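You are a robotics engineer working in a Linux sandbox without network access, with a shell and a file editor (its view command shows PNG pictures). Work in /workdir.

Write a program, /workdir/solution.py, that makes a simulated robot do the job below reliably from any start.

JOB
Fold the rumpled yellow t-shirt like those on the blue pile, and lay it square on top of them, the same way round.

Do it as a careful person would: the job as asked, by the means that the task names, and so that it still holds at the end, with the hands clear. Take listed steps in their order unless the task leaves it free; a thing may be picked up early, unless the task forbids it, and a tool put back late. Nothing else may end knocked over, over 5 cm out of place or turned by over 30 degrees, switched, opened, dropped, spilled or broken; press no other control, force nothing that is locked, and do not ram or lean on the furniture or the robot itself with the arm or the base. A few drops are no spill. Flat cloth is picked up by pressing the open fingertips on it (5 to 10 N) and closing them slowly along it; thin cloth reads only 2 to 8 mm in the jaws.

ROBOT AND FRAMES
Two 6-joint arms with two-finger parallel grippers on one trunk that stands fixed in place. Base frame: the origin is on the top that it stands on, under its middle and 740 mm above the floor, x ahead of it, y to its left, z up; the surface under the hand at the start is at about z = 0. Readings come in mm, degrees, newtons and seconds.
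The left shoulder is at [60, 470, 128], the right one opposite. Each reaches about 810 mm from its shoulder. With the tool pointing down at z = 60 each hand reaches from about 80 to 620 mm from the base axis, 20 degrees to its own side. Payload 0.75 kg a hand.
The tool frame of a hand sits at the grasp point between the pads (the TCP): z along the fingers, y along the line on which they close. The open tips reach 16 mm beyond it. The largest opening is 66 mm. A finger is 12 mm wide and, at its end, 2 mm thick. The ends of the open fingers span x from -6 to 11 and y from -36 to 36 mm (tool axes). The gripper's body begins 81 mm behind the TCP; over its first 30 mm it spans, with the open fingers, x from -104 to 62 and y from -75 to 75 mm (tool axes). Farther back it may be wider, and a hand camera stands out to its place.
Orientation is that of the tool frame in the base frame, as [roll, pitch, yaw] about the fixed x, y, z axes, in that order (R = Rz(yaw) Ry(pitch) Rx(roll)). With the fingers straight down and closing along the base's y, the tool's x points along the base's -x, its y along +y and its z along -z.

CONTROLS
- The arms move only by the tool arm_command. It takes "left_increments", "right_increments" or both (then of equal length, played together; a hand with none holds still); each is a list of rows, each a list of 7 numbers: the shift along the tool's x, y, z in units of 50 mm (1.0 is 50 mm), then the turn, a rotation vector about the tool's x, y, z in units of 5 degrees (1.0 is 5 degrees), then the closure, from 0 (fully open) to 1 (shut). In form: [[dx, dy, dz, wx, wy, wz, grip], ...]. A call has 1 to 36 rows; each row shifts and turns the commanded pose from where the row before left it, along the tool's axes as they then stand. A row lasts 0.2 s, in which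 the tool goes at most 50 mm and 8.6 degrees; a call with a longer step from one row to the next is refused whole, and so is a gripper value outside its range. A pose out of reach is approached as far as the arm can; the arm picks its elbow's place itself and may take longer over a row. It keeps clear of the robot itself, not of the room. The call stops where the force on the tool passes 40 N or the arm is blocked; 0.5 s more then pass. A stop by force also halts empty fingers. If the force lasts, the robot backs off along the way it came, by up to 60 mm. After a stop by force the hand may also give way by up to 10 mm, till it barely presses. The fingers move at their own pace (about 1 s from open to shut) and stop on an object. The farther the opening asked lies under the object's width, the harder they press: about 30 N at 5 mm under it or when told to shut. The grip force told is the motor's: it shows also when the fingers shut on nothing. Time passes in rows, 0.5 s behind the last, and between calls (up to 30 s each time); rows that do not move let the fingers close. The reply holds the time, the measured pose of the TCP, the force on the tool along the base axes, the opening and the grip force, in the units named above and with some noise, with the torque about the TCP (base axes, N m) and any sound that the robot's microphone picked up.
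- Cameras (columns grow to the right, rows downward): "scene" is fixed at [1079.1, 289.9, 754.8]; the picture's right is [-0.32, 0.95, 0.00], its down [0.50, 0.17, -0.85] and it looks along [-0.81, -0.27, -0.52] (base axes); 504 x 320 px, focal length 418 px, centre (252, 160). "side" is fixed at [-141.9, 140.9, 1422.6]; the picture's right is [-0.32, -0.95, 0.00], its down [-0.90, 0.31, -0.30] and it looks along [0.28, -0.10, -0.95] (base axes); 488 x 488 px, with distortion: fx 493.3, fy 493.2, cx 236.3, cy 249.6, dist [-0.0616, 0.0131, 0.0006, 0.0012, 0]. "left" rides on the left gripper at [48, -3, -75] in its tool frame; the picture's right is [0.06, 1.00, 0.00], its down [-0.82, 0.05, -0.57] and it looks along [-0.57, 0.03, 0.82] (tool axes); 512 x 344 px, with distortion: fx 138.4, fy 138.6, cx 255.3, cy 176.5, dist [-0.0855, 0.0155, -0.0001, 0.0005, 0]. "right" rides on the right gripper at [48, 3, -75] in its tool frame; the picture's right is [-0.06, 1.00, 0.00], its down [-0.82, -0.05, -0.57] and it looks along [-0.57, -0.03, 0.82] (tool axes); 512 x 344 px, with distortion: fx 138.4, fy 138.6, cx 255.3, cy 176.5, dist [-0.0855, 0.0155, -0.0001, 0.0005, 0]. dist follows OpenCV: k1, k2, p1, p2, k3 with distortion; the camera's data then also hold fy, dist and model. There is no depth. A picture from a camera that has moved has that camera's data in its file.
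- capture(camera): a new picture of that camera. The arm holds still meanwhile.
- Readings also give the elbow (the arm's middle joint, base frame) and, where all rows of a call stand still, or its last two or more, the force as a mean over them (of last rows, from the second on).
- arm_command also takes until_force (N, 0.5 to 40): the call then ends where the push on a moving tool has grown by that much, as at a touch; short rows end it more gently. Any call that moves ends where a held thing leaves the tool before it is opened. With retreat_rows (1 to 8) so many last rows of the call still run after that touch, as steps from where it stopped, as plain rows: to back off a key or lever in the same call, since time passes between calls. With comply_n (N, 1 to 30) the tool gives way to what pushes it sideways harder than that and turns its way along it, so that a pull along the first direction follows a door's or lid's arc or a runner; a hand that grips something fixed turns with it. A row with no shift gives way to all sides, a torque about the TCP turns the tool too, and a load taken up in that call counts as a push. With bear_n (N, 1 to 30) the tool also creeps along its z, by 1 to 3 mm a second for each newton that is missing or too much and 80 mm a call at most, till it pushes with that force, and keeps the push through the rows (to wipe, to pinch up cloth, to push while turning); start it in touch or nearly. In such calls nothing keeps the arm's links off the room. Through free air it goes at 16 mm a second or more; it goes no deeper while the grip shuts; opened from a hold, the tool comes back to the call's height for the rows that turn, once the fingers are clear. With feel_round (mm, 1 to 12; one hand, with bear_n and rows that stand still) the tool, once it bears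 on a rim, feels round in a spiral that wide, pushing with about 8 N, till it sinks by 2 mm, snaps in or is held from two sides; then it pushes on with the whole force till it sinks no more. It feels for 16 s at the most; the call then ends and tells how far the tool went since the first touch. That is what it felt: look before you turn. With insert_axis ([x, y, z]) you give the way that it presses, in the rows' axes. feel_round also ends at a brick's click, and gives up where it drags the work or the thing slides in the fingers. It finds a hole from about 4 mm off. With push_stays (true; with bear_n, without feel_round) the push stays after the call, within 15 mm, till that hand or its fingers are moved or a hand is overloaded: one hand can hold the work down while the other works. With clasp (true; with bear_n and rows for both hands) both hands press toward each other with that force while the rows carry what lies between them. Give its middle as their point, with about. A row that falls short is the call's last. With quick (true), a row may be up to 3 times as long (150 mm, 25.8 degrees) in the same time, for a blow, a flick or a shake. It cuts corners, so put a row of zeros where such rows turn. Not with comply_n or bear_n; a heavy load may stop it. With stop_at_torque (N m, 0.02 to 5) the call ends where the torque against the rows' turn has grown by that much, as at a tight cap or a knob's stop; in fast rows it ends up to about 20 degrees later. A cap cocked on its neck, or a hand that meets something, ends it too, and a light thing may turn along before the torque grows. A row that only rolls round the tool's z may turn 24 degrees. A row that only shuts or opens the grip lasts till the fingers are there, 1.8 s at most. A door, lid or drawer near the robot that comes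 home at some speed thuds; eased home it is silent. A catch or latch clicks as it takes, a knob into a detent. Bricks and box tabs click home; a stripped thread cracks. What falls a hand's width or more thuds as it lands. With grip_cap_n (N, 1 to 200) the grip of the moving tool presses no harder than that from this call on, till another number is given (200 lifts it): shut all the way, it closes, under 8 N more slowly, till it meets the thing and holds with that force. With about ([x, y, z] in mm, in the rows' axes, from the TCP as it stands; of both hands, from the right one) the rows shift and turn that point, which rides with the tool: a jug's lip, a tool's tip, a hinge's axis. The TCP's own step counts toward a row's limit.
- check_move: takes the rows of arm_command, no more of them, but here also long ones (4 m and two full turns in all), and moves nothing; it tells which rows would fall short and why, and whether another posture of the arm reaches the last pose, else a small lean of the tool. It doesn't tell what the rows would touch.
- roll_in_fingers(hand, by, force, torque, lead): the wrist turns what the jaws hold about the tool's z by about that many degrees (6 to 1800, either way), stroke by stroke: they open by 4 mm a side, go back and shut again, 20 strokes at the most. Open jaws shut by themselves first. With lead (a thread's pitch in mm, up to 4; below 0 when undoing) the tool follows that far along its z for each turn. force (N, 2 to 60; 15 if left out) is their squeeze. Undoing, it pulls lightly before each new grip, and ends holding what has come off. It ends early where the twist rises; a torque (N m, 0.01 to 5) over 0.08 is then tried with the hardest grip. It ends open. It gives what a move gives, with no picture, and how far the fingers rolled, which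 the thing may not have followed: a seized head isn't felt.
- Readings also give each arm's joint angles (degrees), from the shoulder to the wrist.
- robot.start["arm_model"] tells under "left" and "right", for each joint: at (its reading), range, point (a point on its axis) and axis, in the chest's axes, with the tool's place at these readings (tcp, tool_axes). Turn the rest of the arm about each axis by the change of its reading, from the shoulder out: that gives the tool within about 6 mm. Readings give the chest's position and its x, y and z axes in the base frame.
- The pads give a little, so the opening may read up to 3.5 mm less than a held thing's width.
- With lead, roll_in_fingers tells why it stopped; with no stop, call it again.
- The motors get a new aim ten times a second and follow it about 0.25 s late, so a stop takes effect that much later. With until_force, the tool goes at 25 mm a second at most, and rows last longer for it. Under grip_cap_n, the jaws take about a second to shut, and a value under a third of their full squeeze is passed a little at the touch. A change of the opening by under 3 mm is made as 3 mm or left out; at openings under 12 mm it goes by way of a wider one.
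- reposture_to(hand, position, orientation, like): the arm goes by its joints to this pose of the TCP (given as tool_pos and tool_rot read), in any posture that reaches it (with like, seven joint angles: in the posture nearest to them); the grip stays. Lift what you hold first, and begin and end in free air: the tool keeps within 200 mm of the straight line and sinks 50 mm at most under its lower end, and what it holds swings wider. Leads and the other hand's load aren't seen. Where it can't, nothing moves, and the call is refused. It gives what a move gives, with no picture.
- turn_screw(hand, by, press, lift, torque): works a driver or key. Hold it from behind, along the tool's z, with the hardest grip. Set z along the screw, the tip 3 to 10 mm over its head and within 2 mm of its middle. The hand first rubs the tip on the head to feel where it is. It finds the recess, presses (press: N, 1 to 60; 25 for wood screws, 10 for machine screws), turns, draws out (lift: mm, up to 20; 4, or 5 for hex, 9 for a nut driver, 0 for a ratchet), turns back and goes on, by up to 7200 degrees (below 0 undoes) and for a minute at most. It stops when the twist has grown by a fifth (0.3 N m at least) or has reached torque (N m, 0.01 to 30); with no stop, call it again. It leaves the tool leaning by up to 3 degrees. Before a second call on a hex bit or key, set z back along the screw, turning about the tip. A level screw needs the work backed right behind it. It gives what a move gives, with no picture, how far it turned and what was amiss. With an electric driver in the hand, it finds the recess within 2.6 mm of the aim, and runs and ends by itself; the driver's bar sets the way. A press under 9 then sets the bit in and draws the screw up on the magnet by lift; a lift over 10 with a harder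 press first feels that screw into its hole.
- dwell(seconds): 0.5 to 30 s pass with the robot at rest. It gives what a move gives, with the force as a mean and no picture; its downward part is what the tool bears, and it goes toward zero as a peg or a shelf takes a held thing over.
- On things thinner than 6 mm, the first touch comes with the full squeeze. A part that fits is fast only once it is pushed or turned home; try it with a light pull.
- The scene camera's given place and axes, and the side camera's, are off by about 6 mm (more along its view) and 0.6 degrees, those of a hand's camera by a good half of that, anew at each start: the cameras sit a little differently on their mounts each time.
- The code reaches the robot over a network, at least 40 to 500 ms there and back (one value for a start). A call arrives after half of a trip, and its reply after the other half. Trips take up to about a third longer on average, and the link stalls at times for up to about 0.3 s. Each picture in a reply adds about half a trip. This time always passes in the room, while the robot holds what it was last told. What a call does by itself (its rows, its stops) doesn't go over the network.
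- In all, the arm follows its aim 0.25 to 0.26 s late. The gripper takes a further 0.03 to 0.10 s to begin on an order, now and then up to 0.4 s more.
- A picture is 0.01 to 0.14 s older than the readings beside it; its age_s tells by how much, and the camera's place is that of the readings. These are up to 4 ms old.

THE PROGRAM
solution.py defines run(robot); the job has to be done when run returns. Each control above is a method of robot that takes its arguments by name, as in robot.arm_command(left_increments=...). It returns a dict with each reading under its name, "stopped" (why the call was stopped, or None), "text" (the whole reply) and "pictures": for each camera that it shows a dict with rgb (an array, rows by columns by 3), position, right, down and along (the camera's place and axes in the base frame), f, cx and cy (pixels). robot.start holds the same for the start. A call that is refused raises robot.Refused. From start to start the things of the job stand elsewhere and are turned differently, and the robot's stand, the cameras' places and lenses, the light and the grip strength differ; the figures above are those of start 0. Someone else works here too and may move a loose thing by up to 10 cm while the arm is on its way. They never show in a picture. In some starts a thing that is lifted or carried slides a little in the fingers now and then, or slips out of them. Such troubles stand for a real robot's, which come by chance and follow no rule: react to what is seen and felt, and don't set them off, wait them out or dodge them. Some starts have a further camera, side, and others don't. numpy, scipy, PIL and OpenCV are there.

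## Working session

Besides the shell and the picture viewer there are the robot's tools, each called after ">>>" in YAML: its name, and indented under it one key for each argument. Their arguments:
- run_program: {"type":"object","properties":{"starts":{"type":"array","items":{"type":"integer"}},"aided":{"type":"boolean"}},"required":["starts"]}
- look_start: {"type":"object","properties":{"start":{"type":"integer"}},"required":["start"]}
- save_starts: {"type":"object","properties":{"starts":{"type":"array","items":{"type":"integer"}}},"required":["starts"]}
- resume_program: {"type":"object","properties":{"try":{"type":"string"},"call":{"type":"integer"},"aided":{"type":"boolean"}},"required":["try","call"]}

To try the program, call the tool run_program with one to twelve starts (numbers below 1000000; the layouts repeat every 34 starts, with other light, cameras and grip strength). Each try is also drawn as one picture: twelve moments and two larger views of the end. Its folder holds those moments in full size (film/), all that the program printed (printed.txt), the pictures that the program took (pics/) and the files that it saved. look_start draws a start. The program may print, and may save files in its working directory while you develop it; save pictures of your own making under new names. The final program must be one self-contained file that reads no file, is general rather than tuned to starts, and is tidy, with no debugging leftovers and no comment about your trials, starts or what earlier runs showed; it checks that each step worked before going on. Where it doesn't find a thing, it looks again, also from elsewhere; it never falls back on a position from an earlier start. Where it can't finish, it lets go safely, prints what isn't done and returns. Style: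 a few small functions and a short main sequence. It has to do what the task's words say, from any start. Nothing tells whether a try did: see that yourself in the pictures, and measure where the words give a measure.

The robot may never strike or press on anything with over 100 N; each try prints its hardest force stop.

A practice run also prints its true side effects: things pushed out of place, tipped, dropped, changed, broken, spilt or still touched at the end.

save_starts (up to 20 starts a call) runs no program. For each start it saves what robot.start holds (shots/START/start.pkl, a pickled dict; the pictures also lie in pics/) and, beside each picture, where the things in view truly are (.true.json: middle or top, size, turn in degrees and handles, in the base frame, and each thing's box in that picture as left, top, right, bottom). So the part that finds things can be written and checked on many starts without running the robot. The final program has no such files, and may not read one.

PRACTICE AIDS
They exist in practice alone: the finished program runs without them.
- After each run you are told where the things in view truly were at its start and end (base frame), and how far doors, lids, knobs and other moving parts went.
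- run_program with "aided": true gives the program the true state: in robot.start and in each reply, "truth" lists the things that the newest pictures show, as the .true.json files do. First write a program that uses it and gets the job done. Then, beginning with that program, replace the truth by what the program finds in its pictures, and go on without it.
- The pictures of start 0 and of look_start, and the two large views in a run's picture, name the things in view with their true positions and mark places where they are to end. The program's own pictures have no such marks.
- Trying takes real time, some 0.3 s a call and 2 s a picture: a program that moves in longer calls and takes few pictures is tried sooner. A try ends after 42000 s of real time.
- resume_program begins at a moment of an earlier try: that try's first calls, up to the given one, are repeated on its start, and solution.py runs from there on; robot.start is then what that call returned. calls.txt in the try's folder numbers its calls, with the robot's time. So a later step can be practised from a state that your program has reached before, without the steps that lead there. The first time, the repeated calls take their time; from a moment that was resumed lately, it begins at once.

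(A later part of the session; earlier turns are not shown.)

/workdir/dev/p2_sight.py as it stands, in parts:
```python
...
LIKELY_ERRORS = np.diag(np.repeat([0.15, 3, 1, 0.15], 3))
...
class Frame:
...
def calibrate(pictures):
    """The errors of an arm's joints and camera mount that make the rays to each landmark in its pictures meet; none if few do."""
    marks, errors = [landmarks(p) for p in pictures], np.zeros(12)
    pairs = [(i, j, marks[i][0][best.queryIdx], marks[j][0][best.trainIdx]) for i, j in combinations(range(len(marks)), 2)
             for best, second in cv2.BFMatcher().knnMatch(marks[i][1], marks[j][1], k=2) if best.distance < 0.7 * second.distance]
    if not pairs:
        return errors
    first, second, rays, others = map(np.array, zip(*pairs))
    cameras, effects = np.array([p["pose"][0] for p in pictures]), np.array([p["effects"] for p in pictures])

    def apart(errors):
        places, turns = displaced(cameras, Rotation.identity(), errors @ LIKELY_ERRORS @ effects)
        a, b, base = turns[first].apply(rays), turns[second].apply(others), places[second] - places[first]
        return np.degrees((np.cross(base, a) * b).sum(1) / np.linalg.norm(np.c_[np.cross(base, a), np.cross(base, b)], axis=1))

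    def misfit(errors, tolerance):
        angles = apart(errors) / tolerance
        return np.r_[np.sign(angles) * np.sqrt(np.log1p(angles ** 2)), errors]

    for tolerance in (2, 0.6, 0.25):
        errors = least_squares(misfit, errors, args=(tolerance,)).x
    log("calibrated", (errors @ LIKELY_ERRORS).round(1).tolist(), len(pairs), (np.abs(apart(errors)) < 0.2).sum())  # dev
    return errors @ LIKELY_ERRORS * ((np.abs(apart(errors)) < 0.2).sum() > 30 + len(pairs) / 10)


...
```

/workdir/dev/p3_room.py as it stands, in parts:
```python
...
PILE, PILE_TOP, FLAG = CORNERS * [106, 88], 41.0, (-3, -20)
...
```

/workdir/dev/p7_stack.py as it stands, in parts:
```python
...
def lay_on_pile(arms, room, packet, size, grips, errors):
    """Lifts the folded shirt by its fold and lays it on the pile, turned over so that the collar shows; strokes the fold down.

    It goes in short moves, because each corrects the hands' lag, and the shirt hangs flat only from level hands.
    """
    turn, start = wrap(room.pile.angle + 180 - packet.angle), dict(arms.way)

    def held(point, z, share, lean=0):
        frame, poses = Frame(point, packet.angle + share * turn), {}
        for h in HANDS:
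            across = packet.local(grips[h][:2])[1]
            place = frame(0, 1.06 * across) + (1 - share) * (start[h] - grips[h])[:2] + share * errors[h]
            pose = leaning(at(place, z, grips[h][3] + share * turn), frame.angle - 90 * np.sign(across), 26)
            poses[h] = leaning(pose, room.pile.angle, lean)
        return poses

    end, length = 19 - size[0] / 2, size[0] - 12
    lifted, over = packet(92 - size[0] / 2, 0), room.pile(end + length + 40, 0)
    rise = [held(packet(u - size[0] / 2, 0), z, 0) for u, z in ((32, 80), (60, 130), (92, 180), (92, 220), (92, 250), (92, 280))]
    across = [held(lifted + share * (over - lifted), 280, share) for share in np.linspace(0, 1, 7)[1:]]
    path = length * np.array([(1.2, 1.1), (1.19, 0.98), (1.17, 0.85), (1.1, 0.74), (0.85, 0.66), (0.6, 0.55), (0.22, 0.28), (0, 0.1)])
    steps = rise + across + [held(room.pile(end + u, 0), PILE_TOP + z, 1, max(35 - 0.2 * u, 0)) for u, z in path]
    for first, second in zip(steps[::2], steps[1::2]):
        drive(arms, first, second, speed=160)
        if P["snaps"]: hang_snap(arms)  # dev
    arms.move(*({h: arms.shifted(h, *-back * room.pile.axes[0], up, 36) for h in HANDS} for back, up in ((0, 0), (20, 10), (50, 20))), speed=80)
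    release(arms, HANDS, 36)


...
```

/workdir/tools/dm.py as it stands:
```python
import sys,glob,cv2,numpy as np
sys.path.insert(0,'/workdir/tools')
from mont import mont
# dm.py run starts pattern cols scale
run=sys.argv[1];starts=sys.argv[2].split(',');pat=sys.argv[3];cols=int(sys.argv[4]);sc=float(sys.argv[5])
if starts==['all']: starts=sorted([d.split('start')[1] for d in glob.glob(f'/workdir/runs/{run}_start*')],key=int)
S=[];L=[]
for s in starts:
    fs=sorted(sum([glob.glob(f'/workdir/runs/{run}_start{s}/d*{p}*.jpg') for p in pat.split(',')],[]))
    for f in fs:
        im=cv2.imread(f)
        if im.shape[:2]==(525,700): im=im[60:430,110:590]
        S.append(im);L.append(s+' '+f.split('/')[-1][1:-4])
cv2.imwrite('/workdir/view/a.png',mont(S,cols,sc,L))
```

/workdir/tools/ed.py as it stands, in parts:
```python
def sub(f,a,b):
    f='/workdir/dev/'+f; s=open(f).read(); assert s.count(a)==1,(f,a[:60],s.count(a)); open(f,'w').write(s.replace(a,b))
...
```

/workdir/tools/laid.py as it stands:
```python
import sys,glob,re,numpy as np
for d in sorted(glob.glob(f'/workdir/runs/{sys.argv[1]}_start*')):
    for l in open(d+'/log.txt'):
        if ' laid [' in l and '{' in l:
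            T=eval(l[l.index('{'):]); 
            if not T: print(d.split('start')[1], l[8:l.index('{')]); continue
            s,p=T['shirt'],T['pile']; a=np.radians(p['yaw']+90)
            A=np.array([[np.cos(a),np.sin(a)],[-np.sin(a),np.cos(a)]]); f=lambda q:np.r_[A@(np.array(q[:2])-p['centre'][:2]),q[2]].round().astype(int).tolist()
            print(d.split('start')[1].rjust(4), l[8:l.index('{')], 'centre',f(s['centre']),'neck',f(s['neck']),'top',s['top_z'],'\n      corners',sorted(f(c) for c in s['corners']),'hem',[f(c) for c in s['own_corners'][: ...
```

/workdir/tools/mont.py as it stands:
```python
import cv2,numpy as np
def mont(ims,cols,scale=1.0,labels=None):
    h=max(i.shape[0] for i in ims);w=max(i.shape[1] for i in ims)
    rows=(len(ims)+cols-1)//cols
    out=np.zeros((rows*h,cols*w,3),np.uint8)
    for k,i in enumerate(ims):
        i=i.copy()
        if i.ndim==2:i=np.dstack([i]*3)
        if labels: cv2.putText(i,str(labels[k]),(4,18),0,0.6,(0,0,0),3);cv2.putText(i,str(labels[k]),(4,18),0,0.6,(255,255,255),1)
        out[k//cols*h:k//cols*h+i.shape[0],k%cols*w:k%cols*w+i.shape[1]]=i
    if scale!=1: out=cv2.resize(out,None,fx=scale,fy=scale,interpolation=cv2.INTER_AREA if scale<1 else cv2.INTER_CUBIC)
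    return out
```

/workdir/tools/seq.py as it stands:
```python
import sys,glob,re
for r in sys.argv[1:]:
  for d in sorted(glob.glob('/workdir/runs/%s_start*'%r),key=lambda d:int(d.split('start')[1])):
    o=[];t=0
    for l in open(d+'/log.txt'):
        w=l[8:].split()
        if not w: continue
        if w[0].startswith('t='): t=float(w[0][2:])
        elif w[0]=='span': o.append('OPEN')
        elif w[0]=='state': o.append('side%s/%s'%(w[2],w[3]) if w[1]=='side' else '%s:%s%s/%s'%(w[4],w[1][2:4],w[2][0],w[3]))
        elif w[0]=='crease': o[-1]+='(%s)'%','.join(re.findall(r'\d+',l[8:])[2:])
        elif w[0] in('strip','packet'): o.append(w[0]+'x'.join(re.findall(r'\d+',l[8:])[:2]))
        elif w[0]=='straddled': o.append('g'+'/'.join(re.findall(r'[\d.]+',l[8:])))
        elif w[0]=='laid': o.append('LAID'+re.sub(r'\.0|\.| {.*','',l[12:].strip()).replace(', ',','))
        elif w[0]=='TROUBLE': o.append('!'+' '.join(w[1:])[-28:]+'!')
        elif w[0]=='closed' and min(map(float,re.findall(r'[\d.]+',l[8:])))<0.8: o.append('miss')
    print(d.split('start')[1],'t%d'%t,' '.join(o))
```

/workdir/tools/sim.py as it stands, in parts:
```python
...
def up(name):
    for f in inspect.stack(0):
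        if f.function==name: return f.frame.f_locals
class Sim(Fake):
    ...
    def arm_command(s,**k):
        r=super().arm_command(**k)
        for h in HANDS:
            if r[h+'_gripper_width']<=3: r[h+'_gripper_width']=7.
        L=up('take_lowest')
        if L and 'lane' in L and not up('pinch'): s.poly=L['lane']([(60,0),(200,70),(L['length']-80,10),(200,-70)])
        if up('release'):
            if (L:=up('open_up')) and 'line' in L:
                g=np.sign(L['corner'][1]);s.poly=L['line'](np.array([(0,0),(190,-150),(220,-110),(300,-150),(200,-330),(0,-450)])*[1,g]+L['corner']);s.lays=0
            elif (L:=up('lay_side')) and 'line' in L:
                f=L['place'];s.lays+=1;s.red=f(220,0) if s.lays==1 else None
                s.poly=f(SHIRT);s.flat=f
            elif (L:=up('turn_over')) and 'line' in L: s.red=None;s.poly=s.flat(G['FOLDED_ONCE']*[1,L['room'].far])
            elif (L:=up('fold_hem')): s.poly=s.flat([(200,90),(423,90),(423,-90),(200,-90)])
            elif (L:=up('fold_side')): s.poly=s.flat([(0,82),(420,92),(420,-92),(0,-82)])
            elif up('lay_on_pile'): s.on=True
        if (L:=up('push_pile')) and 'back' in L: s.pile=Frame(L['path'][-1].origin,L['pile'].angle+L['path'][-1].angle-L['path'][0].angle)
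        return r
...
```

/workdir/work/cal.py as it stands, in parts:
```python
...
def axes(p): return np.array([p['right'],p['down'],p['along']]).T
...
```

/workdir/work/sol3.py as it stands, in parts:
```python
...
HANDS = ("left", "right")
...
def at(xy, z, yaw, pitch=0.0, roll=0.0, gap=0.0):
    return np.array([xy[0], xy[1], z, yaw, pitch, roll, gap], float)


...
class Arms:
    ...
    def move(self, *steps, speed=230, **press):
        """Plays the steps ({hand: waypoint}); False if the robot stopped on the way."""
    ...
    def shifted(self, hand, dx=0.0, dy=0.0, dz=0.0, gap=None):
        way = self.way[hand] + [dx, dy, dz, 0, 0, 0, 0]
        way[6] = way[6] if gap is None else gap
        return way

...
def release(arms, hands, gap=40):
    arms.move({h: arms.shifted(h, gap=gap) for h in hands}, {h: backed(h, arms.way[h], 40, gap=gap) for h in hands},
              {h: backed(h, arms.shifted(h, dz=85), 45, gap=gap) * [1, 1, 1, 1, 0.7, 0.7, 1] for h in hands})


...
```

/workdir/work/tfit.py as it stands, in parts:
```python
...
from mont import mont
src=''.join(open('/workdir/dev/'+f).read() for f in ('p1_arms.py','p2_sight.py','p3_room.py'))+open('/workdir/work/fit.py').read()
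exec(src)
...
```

```bash
cd /workdir; python - <<'EOF'
import sys; sys.path.insert(0,'tools')
from ed import *
sub('p7_stack.py','''    arms.move(*({h: arms.shifted(h, *-back * room.pile.axes[0], up, 36) for h in HANDS} for back, up in ((0, 0), (20, 10), (50, 20))), speed=80)
    release(arms, HANDS, 36)
''','''    stroke = ((0, 19, 35), (-20, 29, 26), (-45, 39, 15), (-40, 130, 5))
    arms.move(*(held(room.pile(end + u, 0), PILE_TOP + z, 1, lean, 36) for u, z, lean in stroke), speed=110)
''')
sub('p7_stack.py','def held(point, z, share, lean=0):','def held(point, z, share, lean=0, gap=0):')
sub('p7_stack.py','at(place, z, grips[h][3] + share * turn)','at(place, z, grips[h][3] + share * turn, gap=gap)')
EOF
python tools/build.py; for n in 0 1 4 12; do timeout 200 python tools/sim.py $n 2>&1 | tail -2; done; rm -rf dev_053; cp -r dev dev_053
```

```text
1289 lines
Not done: the shirt does not lie neatly on the pile.
0 t=289
Not done: the shirt's end was not seen.
1 t=291
Not done: the shirt does not lie neatly on the pile.
4 t=293
Not done: the shirt does not lie neatly on the pile.
12 t=273
```

```bash
cd /workdir; grep -h " laid \[\|TROUBLE\|calibr\|obl " /tmp/fake_start{0,1,4,12}/log.txt | cut -c1-150
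```

```text
[    3] calibrated [-0.0, 0.1, 0.1, 0.1, -0.2, -0.0, 0.2, 0.2, 0.2, 0.1, 0.2, 0.1] 785 67
[    6] calibrated [0.3, -0.0, -0.0, -0.8, 21.0, 3.3, -0.8, 0.0, 0.2, 0.1, -0.0, 0.0] 855 32
[   13] laid [[133.0, -118.0], [268.0, -246.0]] None 61 {}
[   14] TROUBLE the shirt does not lie neatly on the pile
[    3] calibrated [-3.0, 0.2, -0.1, 8.9, 34.8, -12.7, 9.0, 0.2, 11.2, 0.1, 0.4, 0.1] 1038 233
[    6] calibrated [1.1, 0.0, -0.0, -3.4, 18.2, 6.0, 0.8, -2.6, 2.4, 0.2, -0.1, -0.0] 753 38
[    7] TROUBLE the shirt's end was not seen
[    8] TROUBLE the shirt's end was not seen
[    9] TROUBLE the shirt's end was not seen
[   10] TROUBLE the shirt's end was not seen
[   11] TROUBLE the shirt's end was not seen
[   12] TROUBLE the shirt's end was not seen
[   13] TROUBLE the shirt's end was not seen
[   14] TROUBLE the shirt's end was not seen
[    3] calibrated [-0.5, -0.1, 0.1, 1.4, 14.5, -17.7, -1.7, 0.5, -3.2, 0.0, 0.0, -0.0] 899 41
[    6] calibrated [1.4, 0.0, -0.0, -4.4, 31.3, 1.6, 1.5, -1.0, -0.3, -0.0, -0.3, -0.2] 616 53
[   12] laid [[-16.0, 22.0], [274.0, -236.0]] None 62 {}
[   13] TROUBLE the shirt does not lie neatly on the pile
[    3] calibrated [0.8, 0.5, 0.4, -2.4, -19.3, 16.3, -2.9, 3.3, -1.2, 0.1, -0.1, 0.0] 616 55
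[    5] calibrated [-2.4, 0.1, 0.0, 7.5, 25.2, -6.5, -3.1, 2.6, 4.7, 0.6, 0.3, 0.3] 1107 65
[   11] laid [[68.0, -93.0], [307.0, -257.0]] None 67 {}
[   12] TROUBLE the shirt does not lie neatly on the pile
```

```bash
cd /workdir; python - <<'EOF'
import sys; sys.path.insert(0,'tools')
from ed import *
sub('p2_sight.py','''    return errors @ LIKELY_ERRORS * ((np.abs(apart(errors)) < 0.2).sum() > 30 + len(pairs) / 10)''','''    sound = (np.abs(apart(errors)) < 0.2).sum() > 30 + len(pairs) / 10 and np.abs(errors).max() < 6
    return errors @ LIKELY_ERRORS * sound''')
s=open('tools/sim.py').read().replace("        if (L:=up('push_pile'))","        if (L:=up('lay_on_pile')) and 'stroke' in L: s.on=True\n        if (L:=up('push_pile'))"); open('tools/sim.py','w').write(s)
EOF
python tools/build.py; for n in 0 1 4 12; do timeout 200 python tools/sim.py $n 2>&1 | tail -2; done; rm -rf dev_053; cp -r dev dev_053
```

```text
1290 lines
The shirt is folded and lies on the pile.
0 t=275
The shirt is folded and lies on the pile.
1 t=278
The shirt is folded and lies on the pile.
4 t=278
The shirt is folded and lies on the pile.
12 t=257
```

>>> run_program:
  starts: [204,239,217,206,208,246,221,245,207,216,230,225]
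  aided: true

```text
start 204: the program ran to its end; ended at 395 s after 193 calls; force stops 0; side effects: none; picture: runs/053_start204/film.png
truly, at the start (base frame, mm): yellow t-shirt middle [85.0, -151.0, 28.0], its own corners (two of the hem, then the upper outer ends) [[40.0, -199.0, 2.0], [131.0, -213.0, 2.0], [169.0, -199.0, 1.0], [-8.0, -152.0, 1.0]], the middle of its top edge [149.0, -72.0, 2.0], 20% lying open; folded blue t-shirt middle [414.0, -370.0, 31.0], turned -44.0 degrees; folded blue t-shirt middle [420.0, -377.0, 10.0], turned -46.0 degrees
truly, at the end (base frame, mm): yellow t-shirt middle [158.0, 70.0, 11.0], its own corners (two of the hem, then the upper outer ends) [[63.0, -120.0, 2.0], [131.0, -113.0, 21.0], [342.0, 58.0, 1.0], [144.0, 185.0, 7.0]], the middle of its top edge [201.0, 260.0, 2.0], 56% lying open; folded blue t-shirt middle [414.0, -370.0, 31.0], turned -44.0 degrees; folded blue t-shirt middle [420.0, -377.0, 10.0], turned -46.0 degrees
Not done: the shirt could not be laid flat in time.

start 239: the program ran to its end; ended at 329 s after 168 calls; force stops 0; side effects: none; picture: runs/053_start239/film.png
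truly, at the start (base frame, mm): yellow t-shirt middle [166.0, -180.0, 28.0], its own corners (two of the hem, then the upper outer ends) [[127.0, -232.0, 2.0], [219.0, -236.0, 2.0], [255.0, -217.0, 1.0], [73.0, -192.0, 1.0]], the middle of its top edge [220.0, -93.0, 2.0], 20% lying open; folded blue t-shirt middle [485.0, -441.0, 31.0], turned -44.0 degrees; folded blue t-shirt middle [491.0, -447.0, 10.0], turned -46.0 degrees
truly, at the end (base frame, mm): yellow t-shirt middle [455.0, -456.0, 59.0], its own corners (two of the hem, then the upper outer ends) [[499.0, -350.0, 51.0], [514.0, -399.0, 51.0], [449.0, -372.0, 71.0], [528.0, -505.0, 43.0]], the middle of its top edge [504.0, -352.0, 51.0], 23% lying open; folded blue t-shirt middle [460.0, -458.0, 31.0], turned -35.0 degrees; folded blue t-shirt middle [462.0, -455.0, 10.0], turned -36.0 degrees
Not done: the shirt does not lie neatly on the pile.

start 217: the program ran to its end; ended at 327 s after 170 calls; force stops 0; side effects: none; picture: runs/053_start217/film.png
truly, at the start (base frame, mm): yellow t-shirt middle [167.0, -79.0, 28.0], its own corners (two of the hem, then the upper outer ends) [[109.0, -109.0, 2.0], [190.0, -154.0, 2.0], [230.0, -153.0, 1.0], [79.0, -49.0, 1.0]], the middle of its top edge [254.0, -26.0, 2.0], 20% lying open; folded blue t-shirt middle [414.0, -370.0, 31.0], turned -44.0 degrees; folded blue t-shirt middle [420.0, -377.0, 10.0], turned -46.0 degrees
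truly, at the end (base frame, mm): yellow t-shirt middle [406.0, -373.0, 54.0], its own corners (two of the hem, then the upper outer ends) [[468.0, -273.0, 50.0], [495.0, -343.0, 51.0], [438.0, -314.0, 60.0], [473.0, -377.0, 53.0]], the middle of its top edge [483.0, -295.0, 52.0], 27% lying open; folded blue t-shirt middle [406.0, -372.0, 31.0], turned -50.0 degrees; folded blue t-shirt middle [410.0, -375.0, 10.0], turned -51.0 degrees
The shirt is folded and lies on the pile.

start 206: the program ran to its end; ended at 307 s after 175 calls; force stops 0; side effects: none; picture: runs/053_start206/film.png
truly, at the start (base frame, mm): yellow t-shirt middle [143.0, -123.0, 28.0], its own corners (two of the hem, then the upper outer ends) [[81.0, -143.0, 2.0], [153.0, -200.0, 2.0], [194.0, -205.0, 1.0], [60.0, -79.0, 1.0]], the middle of its top edge [237.0, -84.0, 2.0], 20% lying open; folded blue t-shirt middle [485.0, -441.0, 31.0], turned -44.0 degrees; folded blue t-shirt middle [491.0, -448.0, 10.0], turned -46.0 degrees
truly, at the end (base frame, mm): yellow t-shirt middle [471.0, -447.0, 62.0], its own corners (two of the hem, then the upper outer ends) [[468.0, -357.0, 59.0], [535.0, -396.0, 55.0], [441.0, -385.0, 73.0], [545.0, -441.0, 59.0]], the middle of its top edge [518.0, -368.0, 47.0], 22% lying open; folded blue t-shirt middle [472.0, -435.0, 31.0], turned -36.0 degrees; folded blue t-shirt middle [474.0, -433.0, 10.0], turned -36.0 degrees
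Not done: the shirt does not lie neatly on the pile.

start 208: the program ran to its end; ended at 377 s after 173 calls; force stops 0; side effects: none; picture: runs/053_start208/film.png
truly, at the start (base frame, mm): yellow t-shirt middle [273.0, 103.0, 28.0], its own corners (two of the hem, then the upper outer ends) [[313.0, 51.0, 2.0], [343.0, 137.0, 2.0], [335.0, 178.0, 1.0], [259.0, 11.0, 1.0]], the middle of its top edge [206.0, 180.0, 2.0], 20% lying open; folded blue t-shirt middle [512.0, 414.0, 31.0], turned 46.0 degrees; sale sign middle [332.0, 658.0, 71.0], turned 45.0 degrees; folded blue t-shirt middle [518.0, 420.0, 10.0], turned 44.0 degrees
truly, at the end (base frame, mm): yellow t-shirt middle [135.0, -93.0, 9.0], its own corners (two of the hem, then the upper outer ends) [[293.0, -30.0, 9.0], [108.0, 170.0, 20.0], [295.0, -51.0, 1.0], [92.0, -296.0, 2.0]], the middle of its top edge [136.0, -254.0, 2.0], 50% lying open; sale sign middle [332.0, 658.0, 71.0], turned 45.0 degrees; folded blue t-shirt middle [512.0, 414.0, 31.0], turned 46.0 degrees; folded blue t-shirt middle [518.0, 420.0, 10.0], turned 44.0 degrees
Not done: the shirt could not be laid flat in time.

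start 246: the program ran to its end; ended at 319 s after 171 calls; force stops 0; side effects: none; picture: runs/053_start246/film.png
truly, at the start (base frame, mm): yellow t-shirt middle [236.0, 33.0, 28.0], its own corners (two of the hem, then the upper outer ends) [[262.0, -27.0, 2.0], [311.0, 50.0, 2.0], [313.0, 91.0, 1.0], [200.0, -53.0, 1.0]], the middle of its top edge [188.0, 123.0, 2.0], 20% lying open; folded blue t-shirt middle [512.0, 414.0, 31.0], turned 46.0 degrees; folded blue t-shirt middle [518.0, 420.0, 10.0], turned 44.0 degrees
truly, at the end (base frame, mm): yellow t-shirt middle [513.0, 403.0, 57.0], its own corners (two of the hem, then the upper outer ends) [[418.0, 401.0, 43.0], [464.0, 486.0, 50.0], [446.0, 382.0, 58.0], [477.0, 464.0, 72.0]], the middle of its top edge [423.0, 470.0, 43.0], 27% lying open; sale sign middle [332.0, 658.0, 71.0], turned 45.0 degrees; folded blue t-shirt middle [495.0, 407.0, 31.0], turned 66.0 degrees; folded blue t-shirt middle [497.0, 412.0, 10.0], turned 65.0 degrees
The shirt is folded and lies on the pile.

start 221: the program ran to its end; ended at 306 s after 164 calls; force stops 0; side effects: none; picture: runs/053_start221/film.png
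truly, at the start (base frame, mm): yellow t-shirt middle [202.0, 60.0, 28.0], its own corners (two of the hem, then the upper outer ends) [[222.0, -2.0, 2.0], [278.0, 71.0, 2.0], [284.0, 111.0, 1.0], [158.0, -23.0, 1.0]], the middle of its top edge [162.0, 154.0, 2.0], 20% lying open; folded blue t-shirt middle [441.0, 344.0, 31.0], turned 46.0 degrees; folded blue t-shirt middle [448.0, 349.0, 10.0], turned 44.0 degrees
truly, at the end (base frame, mm): yellow t-shirt middle [442.0, 330.0, 54.0], its own corners (two of the hem, then the upper outer ends) [[324.0, 330.0, 46.0], [390.0, 425.0, 54.0], [367.0, 315.0, 51.0], [428.0, 387.0, 68.0]], the middle of its top edge [368.0, 416.0, 47.0], 28% lying open; folded blue t-shirt middle [429.0, 339.0, 31.0], turned 56.0 degrees; folded blue t-shirt middle [427.0, 339.0, 10.0], turned 54.0 degrees
The shirt is folded and lies on the pile.

start 245: the program ran to its end; ended at 530 s after 280 calls; force stops 0; side effects: none; picture: runs/053_start245/film.png
truly, at the start (base frame, mm): yellow t-shirt middle [284.0, 148.0, 28.0], its own corners (two of the hem, then the upper outer ends) [[325.0, 97.0, 2.0], [353.0, 184.0, 2.0], [344.0, 224.0, 1.0], [272.0, 55.0, 1.0]], the middle of its top edge [215.0, 223.0, 2.0], 21% lying open; folded blue t-shirt middle [512.0, 414.0, 31.0], turned 46.0 degrees; folded blue t-shirt middle [518.0, 420.0, 10.0], turned 44.0 degrees; sale sign middle [332.0, 658.0, 71.0], turned 45.0 degrees
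truly, at the end (base frame, mm): yellow t-shirt middle [513.0, 406.0, 59.0], its own corners (two of the hem, then the upper outer ends) [[412.0, 421.0, 43.0], [477.0, 463.0, 53.0], [428.0, 396.0, 60.0], [490.0, 460.0, 69.0]], the middle of its top edge [422.0, 479.0, 43.0], 26% lying open; sale sign middle [332.0, 658.0, 71.0], turned 45.0 degrees; folded blue t-shirt middle [492.0, 406.0, 31.0], turned 59.0 degrees; folded blue t-shirt middle [486.0, 412.0, 10.0], turned 58.0 degrees
Not done: the shirt does not lie neatly on the pile.

start 207: the program ran to its end; ended at 338 s after 176 calls; force stops 0; side effects: none; picture: runs/053_start207/film.png
truly, at the start (base frame, mm): yellow t-shirt middle [141.0, -199.0, 28.0], its own corners (two of the hem, then the upper outer ends) [[197.0, -234.0, 2.0], [194.0, -142.0, 2.0], [173.0, -107.0, 1.0], [160.0, -290.0, 1.0]], the middle of its top edge [52.0, -151.0, 2.0], 21% lying open; folded blue t-shirt middle [119.0, 205.0, 31.0], turned 91.0 degrees; folded blue t-shirt middle [120.0, 213.0, 10.0], turned 89.0 degrees
truly, at the end (base frame, mm): yellow t-shirt middle [152.0, 205.0, 56.0], its own corners (two of the hem, then the upper outer ends) [[52.0, 158.0, 43.0], [53.0, 234.0, 48.0], [103.0, 144.0, 62.0], [103.0, 233.0, 65.0]], the middle of its top edge [48.0, 202.0, 43.0], 26% lying open; folded blue t-shirt middle [137.0, 210.0, 31.0], turned 94.0 degrees; folded blue t-shirt middle [145.0, 202.0, 10.0], turned 93.0 degrees
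The shirt is folded and lies on the pile.

start 216: the program ran to its end; ended at 330 s after 175 calls; force stops 0; side effects: none; picture: runs/053_start216/film.png
truly, at the start (base frame, mm): yellow t-shirt middle [222.0, -189.0, 28.0], its own corners (two of the hem, then the upper outer ends) [[282.0, -216.0, 2.0], [266.0, -126.0, 2.0], [240.0, -94.0, 1.0], [254.0, -277.0, 1.0]], the middle of its top edge [127.0, -155.0, 2.0], 20% lying open; folded blue t-shirt middle [219.0, 205.0, 31.0], turned 91.0 degrees; folded blue t-shirt middle [220.0, 213.0, 10.0], turned 89.0 degrees
truly, at the end (base frame, mm): yellow t-shirt middle [220.0, 202.0, 55.0], its own corners (two of the hem, then the upper outer ends) [[125.0, 176.0, 48.0], [120.0, 252.0, 57.0], [201.0, 152.0, 50.0], [156.0, 230.0, 69.0]], the middle of its top edge [111.0, 201.0, 48.0], 26% lying open; folded blue t-shirt middle [211.0, 205.0, 31.0], turned 90.0 degrees; folded blue t-shirt middle [213.0, 208.0, 10.0], turned 90.0 degrees
The shirt is folded and lies on the pile.

start 230: the program ran to its end; ended at 358 s after 192 calls; force stops 0; side effects: none; picture: runs/053_start230/film.png
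truly, at the start (base frame, mm): yellow t-shirt middle [134.0, -257.0, 28.0], its own corners (two of the hem, then the upper outer ends) [[199.0, -267.0, 2.0], [161.0, -184.0, 2.0], [127.0, -161.0, 1.0], [188.0, -334.0, 1.0]], the middle of its top edge [33.0, -248.0, 2.0], 20% lying open; folded blue t-shirt middle [119.0, 205.0, 31.0], turned 91.0 degrees; folded blue t-shirt middle [120.0, 213.0, 10.0], turned 89.0 degrees
truly, at the end (base frame, mm): yellow t-shirt middle [139.0, 194.0, 54.0], its own corners (two of the hem, then the upper outer ends) [[24.0, 156.0, 48.0], [64.0, 279.0, 47.0], [72.0, 203.0, 55.0], [99.0, 226.0, 65.0]], the middle of its top edge [31.0, 202.0, 44.0], 29% lying open; folded blue t-shirt middle [126.0, 205.0, 31.0], turned 72.0 degrees; folded blue t-shirt middle [121.0, 223.0, 10.0], turned 74.0 degrees
Not done: the shirt does not lie neatly on the pile.

start 225: the program ran to its end; ended at 319 s after 178 calls; force stops 0; side effects: none; picture: runs/053_start225/film.png
truly, at the start (base frame, mm): yellow t-shirt middle [157.0, -238.0, 28.0], its own corners (two of the hem, then the upper outer ends) [[222.0, -250.0, 2.0], [185.0, -166.0, 2.0], [152.0, -142.0, 1.0], [209.0, -316.0, 1.0]], the middle of its top edge [56.0, -228.0, 2.0], 20% lying open; folded blue t-shirt middle [119.0, 205.0, 31.0], turned 91.0 degrees; folded blue t-shirt middle [120.0, 213.0, 10.0], turned 89.0 degrees
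truly, at the end (base frame, mm): yellow t-shirt middle [135.0, 200.0, 58.0], its own corners (two of the hem, then the upper outer ends) [[40.0, 157.0, 47.0], [29.0, 271.0, 50.0], [96.0, 142.0, 64.0], [88.0, 239.0, 65.0]], the middle of its top edge [34.0, 196.0, 50.0], 25% lying open; folded blue t-shirt middle [126.0, 203.0, 31.0], turned 92.0 degrees; folded blue t-shirt middle [116.0, 210.0, 10.0], turned 90.0 degrees
The shirt is folded and lies on the pile.
```

```bash
cd /workdir; python tools/seq.py 053; python tools/dm.py 053 all laid,obl 9 0.55
```

```text
204 t394 side0/34 OPEN side2/94 0:95u/41 1:90d/112 side0/102 OPEN side2/65 0:89d/40 1:95u/30(90,117) 2:90d/105 side2/92 OPEN !uld not be laid flat in time!
206 t306 side0/34 OPEN side2/91 0:94u/64 1:96d/37(65,77) strip417x166 miss packet201x163 g7.5/7.8 LAID[[1,5],[-16,-0]] [ 19 -46] 78 !s not lie neatly on the pile!
207 t338 side0/29 OPEN side2/76 0:85u/15 side2/118 0:97d/19 1:96u/20(81,92) 2:96d/18(74,100) strip425x180 packet200x180 g8.2/7.8 LAID[[-5,8],[9,-3]] [ -8 -18] 90
208 t376 side0/35 OPEN side2/92 0:92u/27 1:97d/22(100,99) 2:93u/57 side2/98 OPEN side0/87 OPEN !uld not be laid flat in time!
216 t329 side0/37 OPEN side2/109 0:79u/30 side2/106 0:97d/17 1:96u/19(90,85) 2:96d/28(72,82) strip423x178 packet208x185 g7.7/7.0 LAID[[10,4],[16,-2]] [ -1 -12] 88
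217 t326 side0/29 OPEN side2/79 0:96d/19 1:96u/26(79,84) 2:96d/27(74,99) strip427x189 packet204x185 g7.7/7.6 LAID[[17,-0],[8,18]] [  6 -11] 84
221 t305 side0/29 OPEN side2/90 0:94u/29 1:97d/34(91,98) strip426x184 packet210x180 g8.1/7.5 LAID[[1,13],[14,13]] [ -8 -38] 84
225 t318 side0/30 OPEN side2/78 0:88u/35 side2/118 0:96d/17 1:97u/19(85,99) 2:96d/15(74,92) strip426x177 packet197x176 g7.4/7.0 LAID[[-4,-0],[9,-1]] [ -2 -12] 89
230 t357 side0/31 OPEN side1/100 OPEN side2/88 0:92u/33 1:96d/22(76,85) strip405x190 packet208x198 g7.8/7.3 LAID[[2,13],[26,1]] [-2 -4] 85 !s not lie neatly on the pile!
239 t328 side0/29 OPEN side2/94 0:98u/14 1:97d/24(78,93) strip424x158 packet203x159 g8.4/7.4 LAID[[23,-2],[1,0]] [19 -6] 82 !s not lie neatly on the pile!
245 t529 side0/31 OPEN side2/93 0:84u/113 side2/112 OPEN side2/86 0:87u/91 side2/117 OPEN side2/97 0:97u/26 1:97d/27(78,102) 2:96u/23(85,83) 3:95d/36(61,97) strip429x175 packet218x170 g8.8/6.8 LAID[[-1,28],[12,1]] [-16 -17] 84 !s not lie neatly on the pile!
246 t318 side0/37 OPEN side2/107 0:97u/34 1:94d/41(84,91) strip429x181 packet214x179 g8.8/7.8 LAID[[-2,19],[2,17]] [ -9 -22] 84
```

View /workdir/view/a.png

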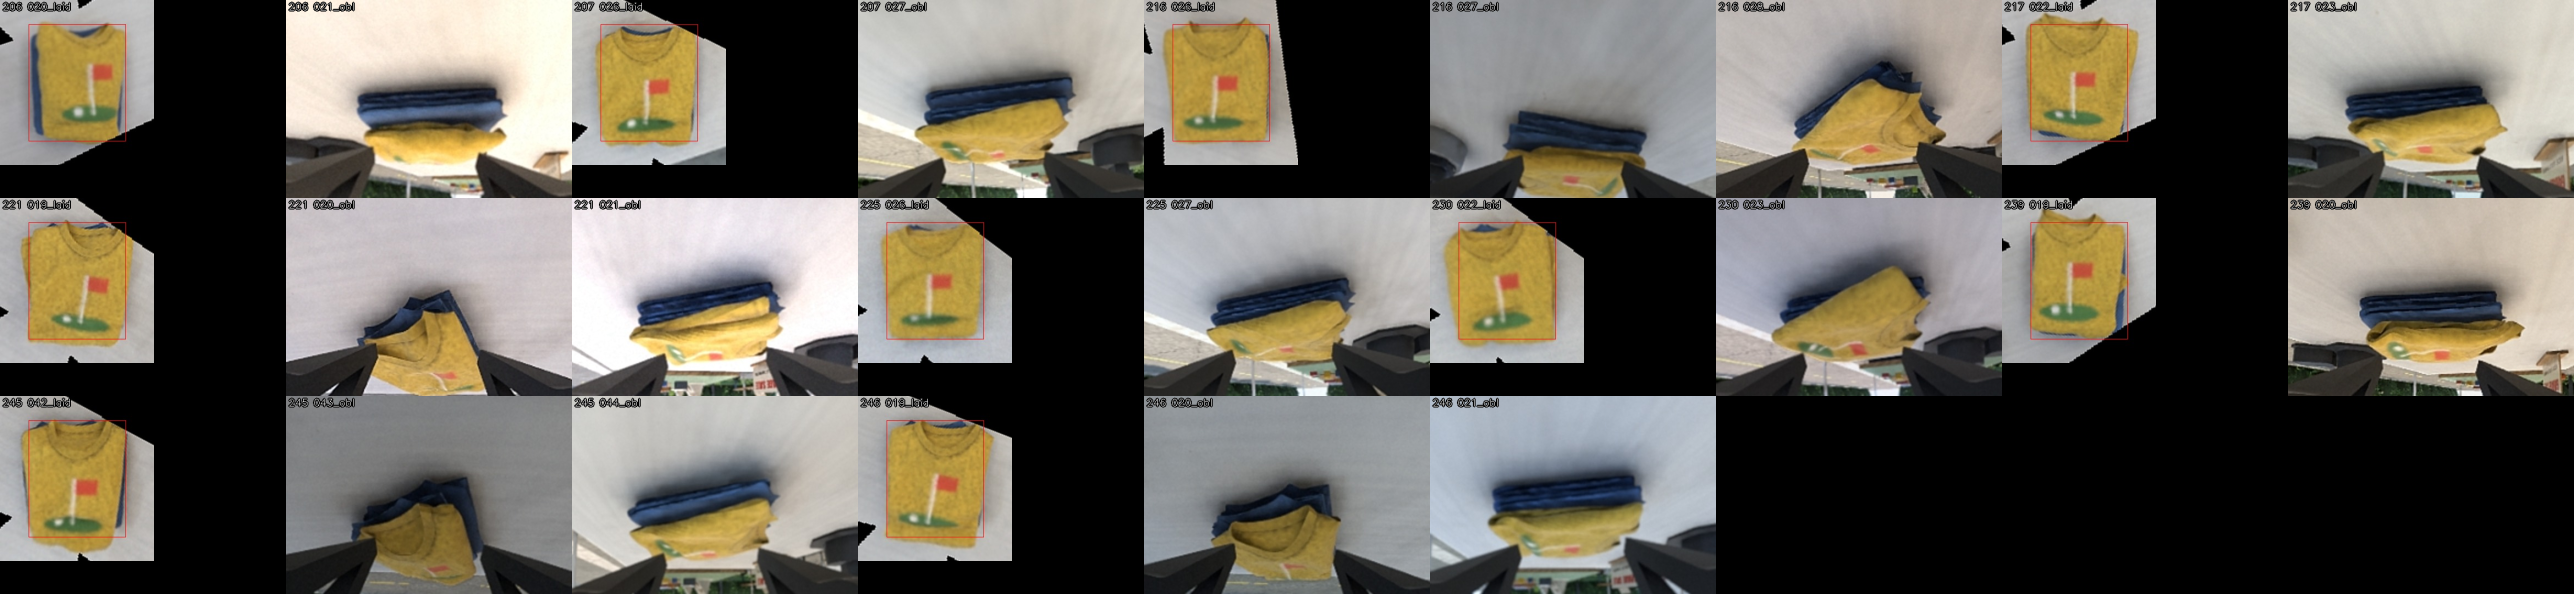

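```bash
cd /workdir; python tools/laid.py 053; python tools/dm.py 053 all state 9 0.52; cp view/a.png view/b.png; python tools/dm.py 053 all strip,packet,laid 9 0.56
```

```text
 206 laid [[1.0, 5.0], [-16.0, -0.0]] [ 19. -46.] 78  centre [-12, -5, 62] neck [81, 3, 47] top 88.0 
      corners [[-107, -68, 53], [-103, 57, 61], [94, -90, 43], [100, 68, 65]] hem [[59, 49, 59], [67, -28, 56]]
 207 laid [[-5.0, 8.0], [9.0, -3.0]] [ -8. -18.] 90  centre [-16, 6, 56] neck [88, 2, 44] top 76.0 
      corners [[-116, -68, 53], [-114, 83, 52], [74, 98, 47], [91, -81, 61]] hem [[87, 46, 43], [80, -30, 48]]
 216 laid [[10.0, 4.0], [16.0, -2.0]] [ -1. -12.] 88  centre [-9, 3, 55] neck [99, 4, 49] top 76.0 
      corners [[-107, 81, 57], [-103, -83, 55], [86, -78, 56], [89, 103, 52]] hem [[86, 29, 48], [91, -47, 57]]
 217 laid [[17.0, -0.0], [8.0, 18.0]] [  6. -11.] 84  centre [0, -1, 54] neck [109, 11, 52] top 77.0 
      corners [[-110, -69, 59], [-89, 88, 60], [85, -106, 58], [99, 95, 50]] hem [[111, 37, 50], [87, -34, 52]]
 221 laid [[1.0, 13.0], [14.0, 13.0]] [ -8. -38.] 84  centre [-16, 1, 55] neck [94, -32, 47] top 76.0 
      corners [[-121, -63, 57], [-109, 90, 61], [78, 102, 42], [84, -107, 47]] hem [[85, 65, 47], [81, -51, 54]]
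 225 laid [[-4.0, -0.0], [9.0, -1.0]] [ -2. -12.] 89  centre [-10, 4, 58] neck [92, 3, 50] top 80.0 
      corners [[-109, 82, 50], [-105, -73, 45], [78, 100, 50], [92, -86, 66]] hem [[86, 42, 47], [93, -72, 49]]
 230 laid [[2.0, 13.0], [26.0, 1.0]] [-2. -4.] 85  centre [-16, 6, 54] neck [89, 31, 44] top 76.0 
      corners [[-121, 72, 61], [-109, -87, 58], [63, 121, 33], [98, -69, 55]] hem [[81, 78, 48], [80, -52, 47]]
 239 laid [[23.0, -2.0], [1.0, 0.0]] [19. -6.] 82  centre [-1, 5, 59] neck [113, 24, 51] top 80.0 
      corners [[-104, -58, 49], [-85, 84, 72], [96, -81, 47], [127, 69, 50]] hem [[111, 30, 51], [79, -11, 51]]
 245 laid [[-1.0, 28.0], [12.0, 1.0]] [-16. -17.] 84  centre [-18, -12, 59] neck [97, -29, 43] top 83.0 
      corners [[-120, -75, 55], [-107, 69, 55], [87, 79, 50], [89, -108, 47]] hem [[77, 27, 43], [41, -42, 52]]
 246 laid [[-2.0, 19.0], [2.0, 17.0]] [ -9. -22.] 84  centre [-18, -4, 57] neck [92, -29, 43] top 80.0 
      corners [[-123, -69, 62], [-104, 88, 56], [74, -108, 54], [88, 83, 47]] hem [[68, 37, 43], [60, -60, 50]]
```

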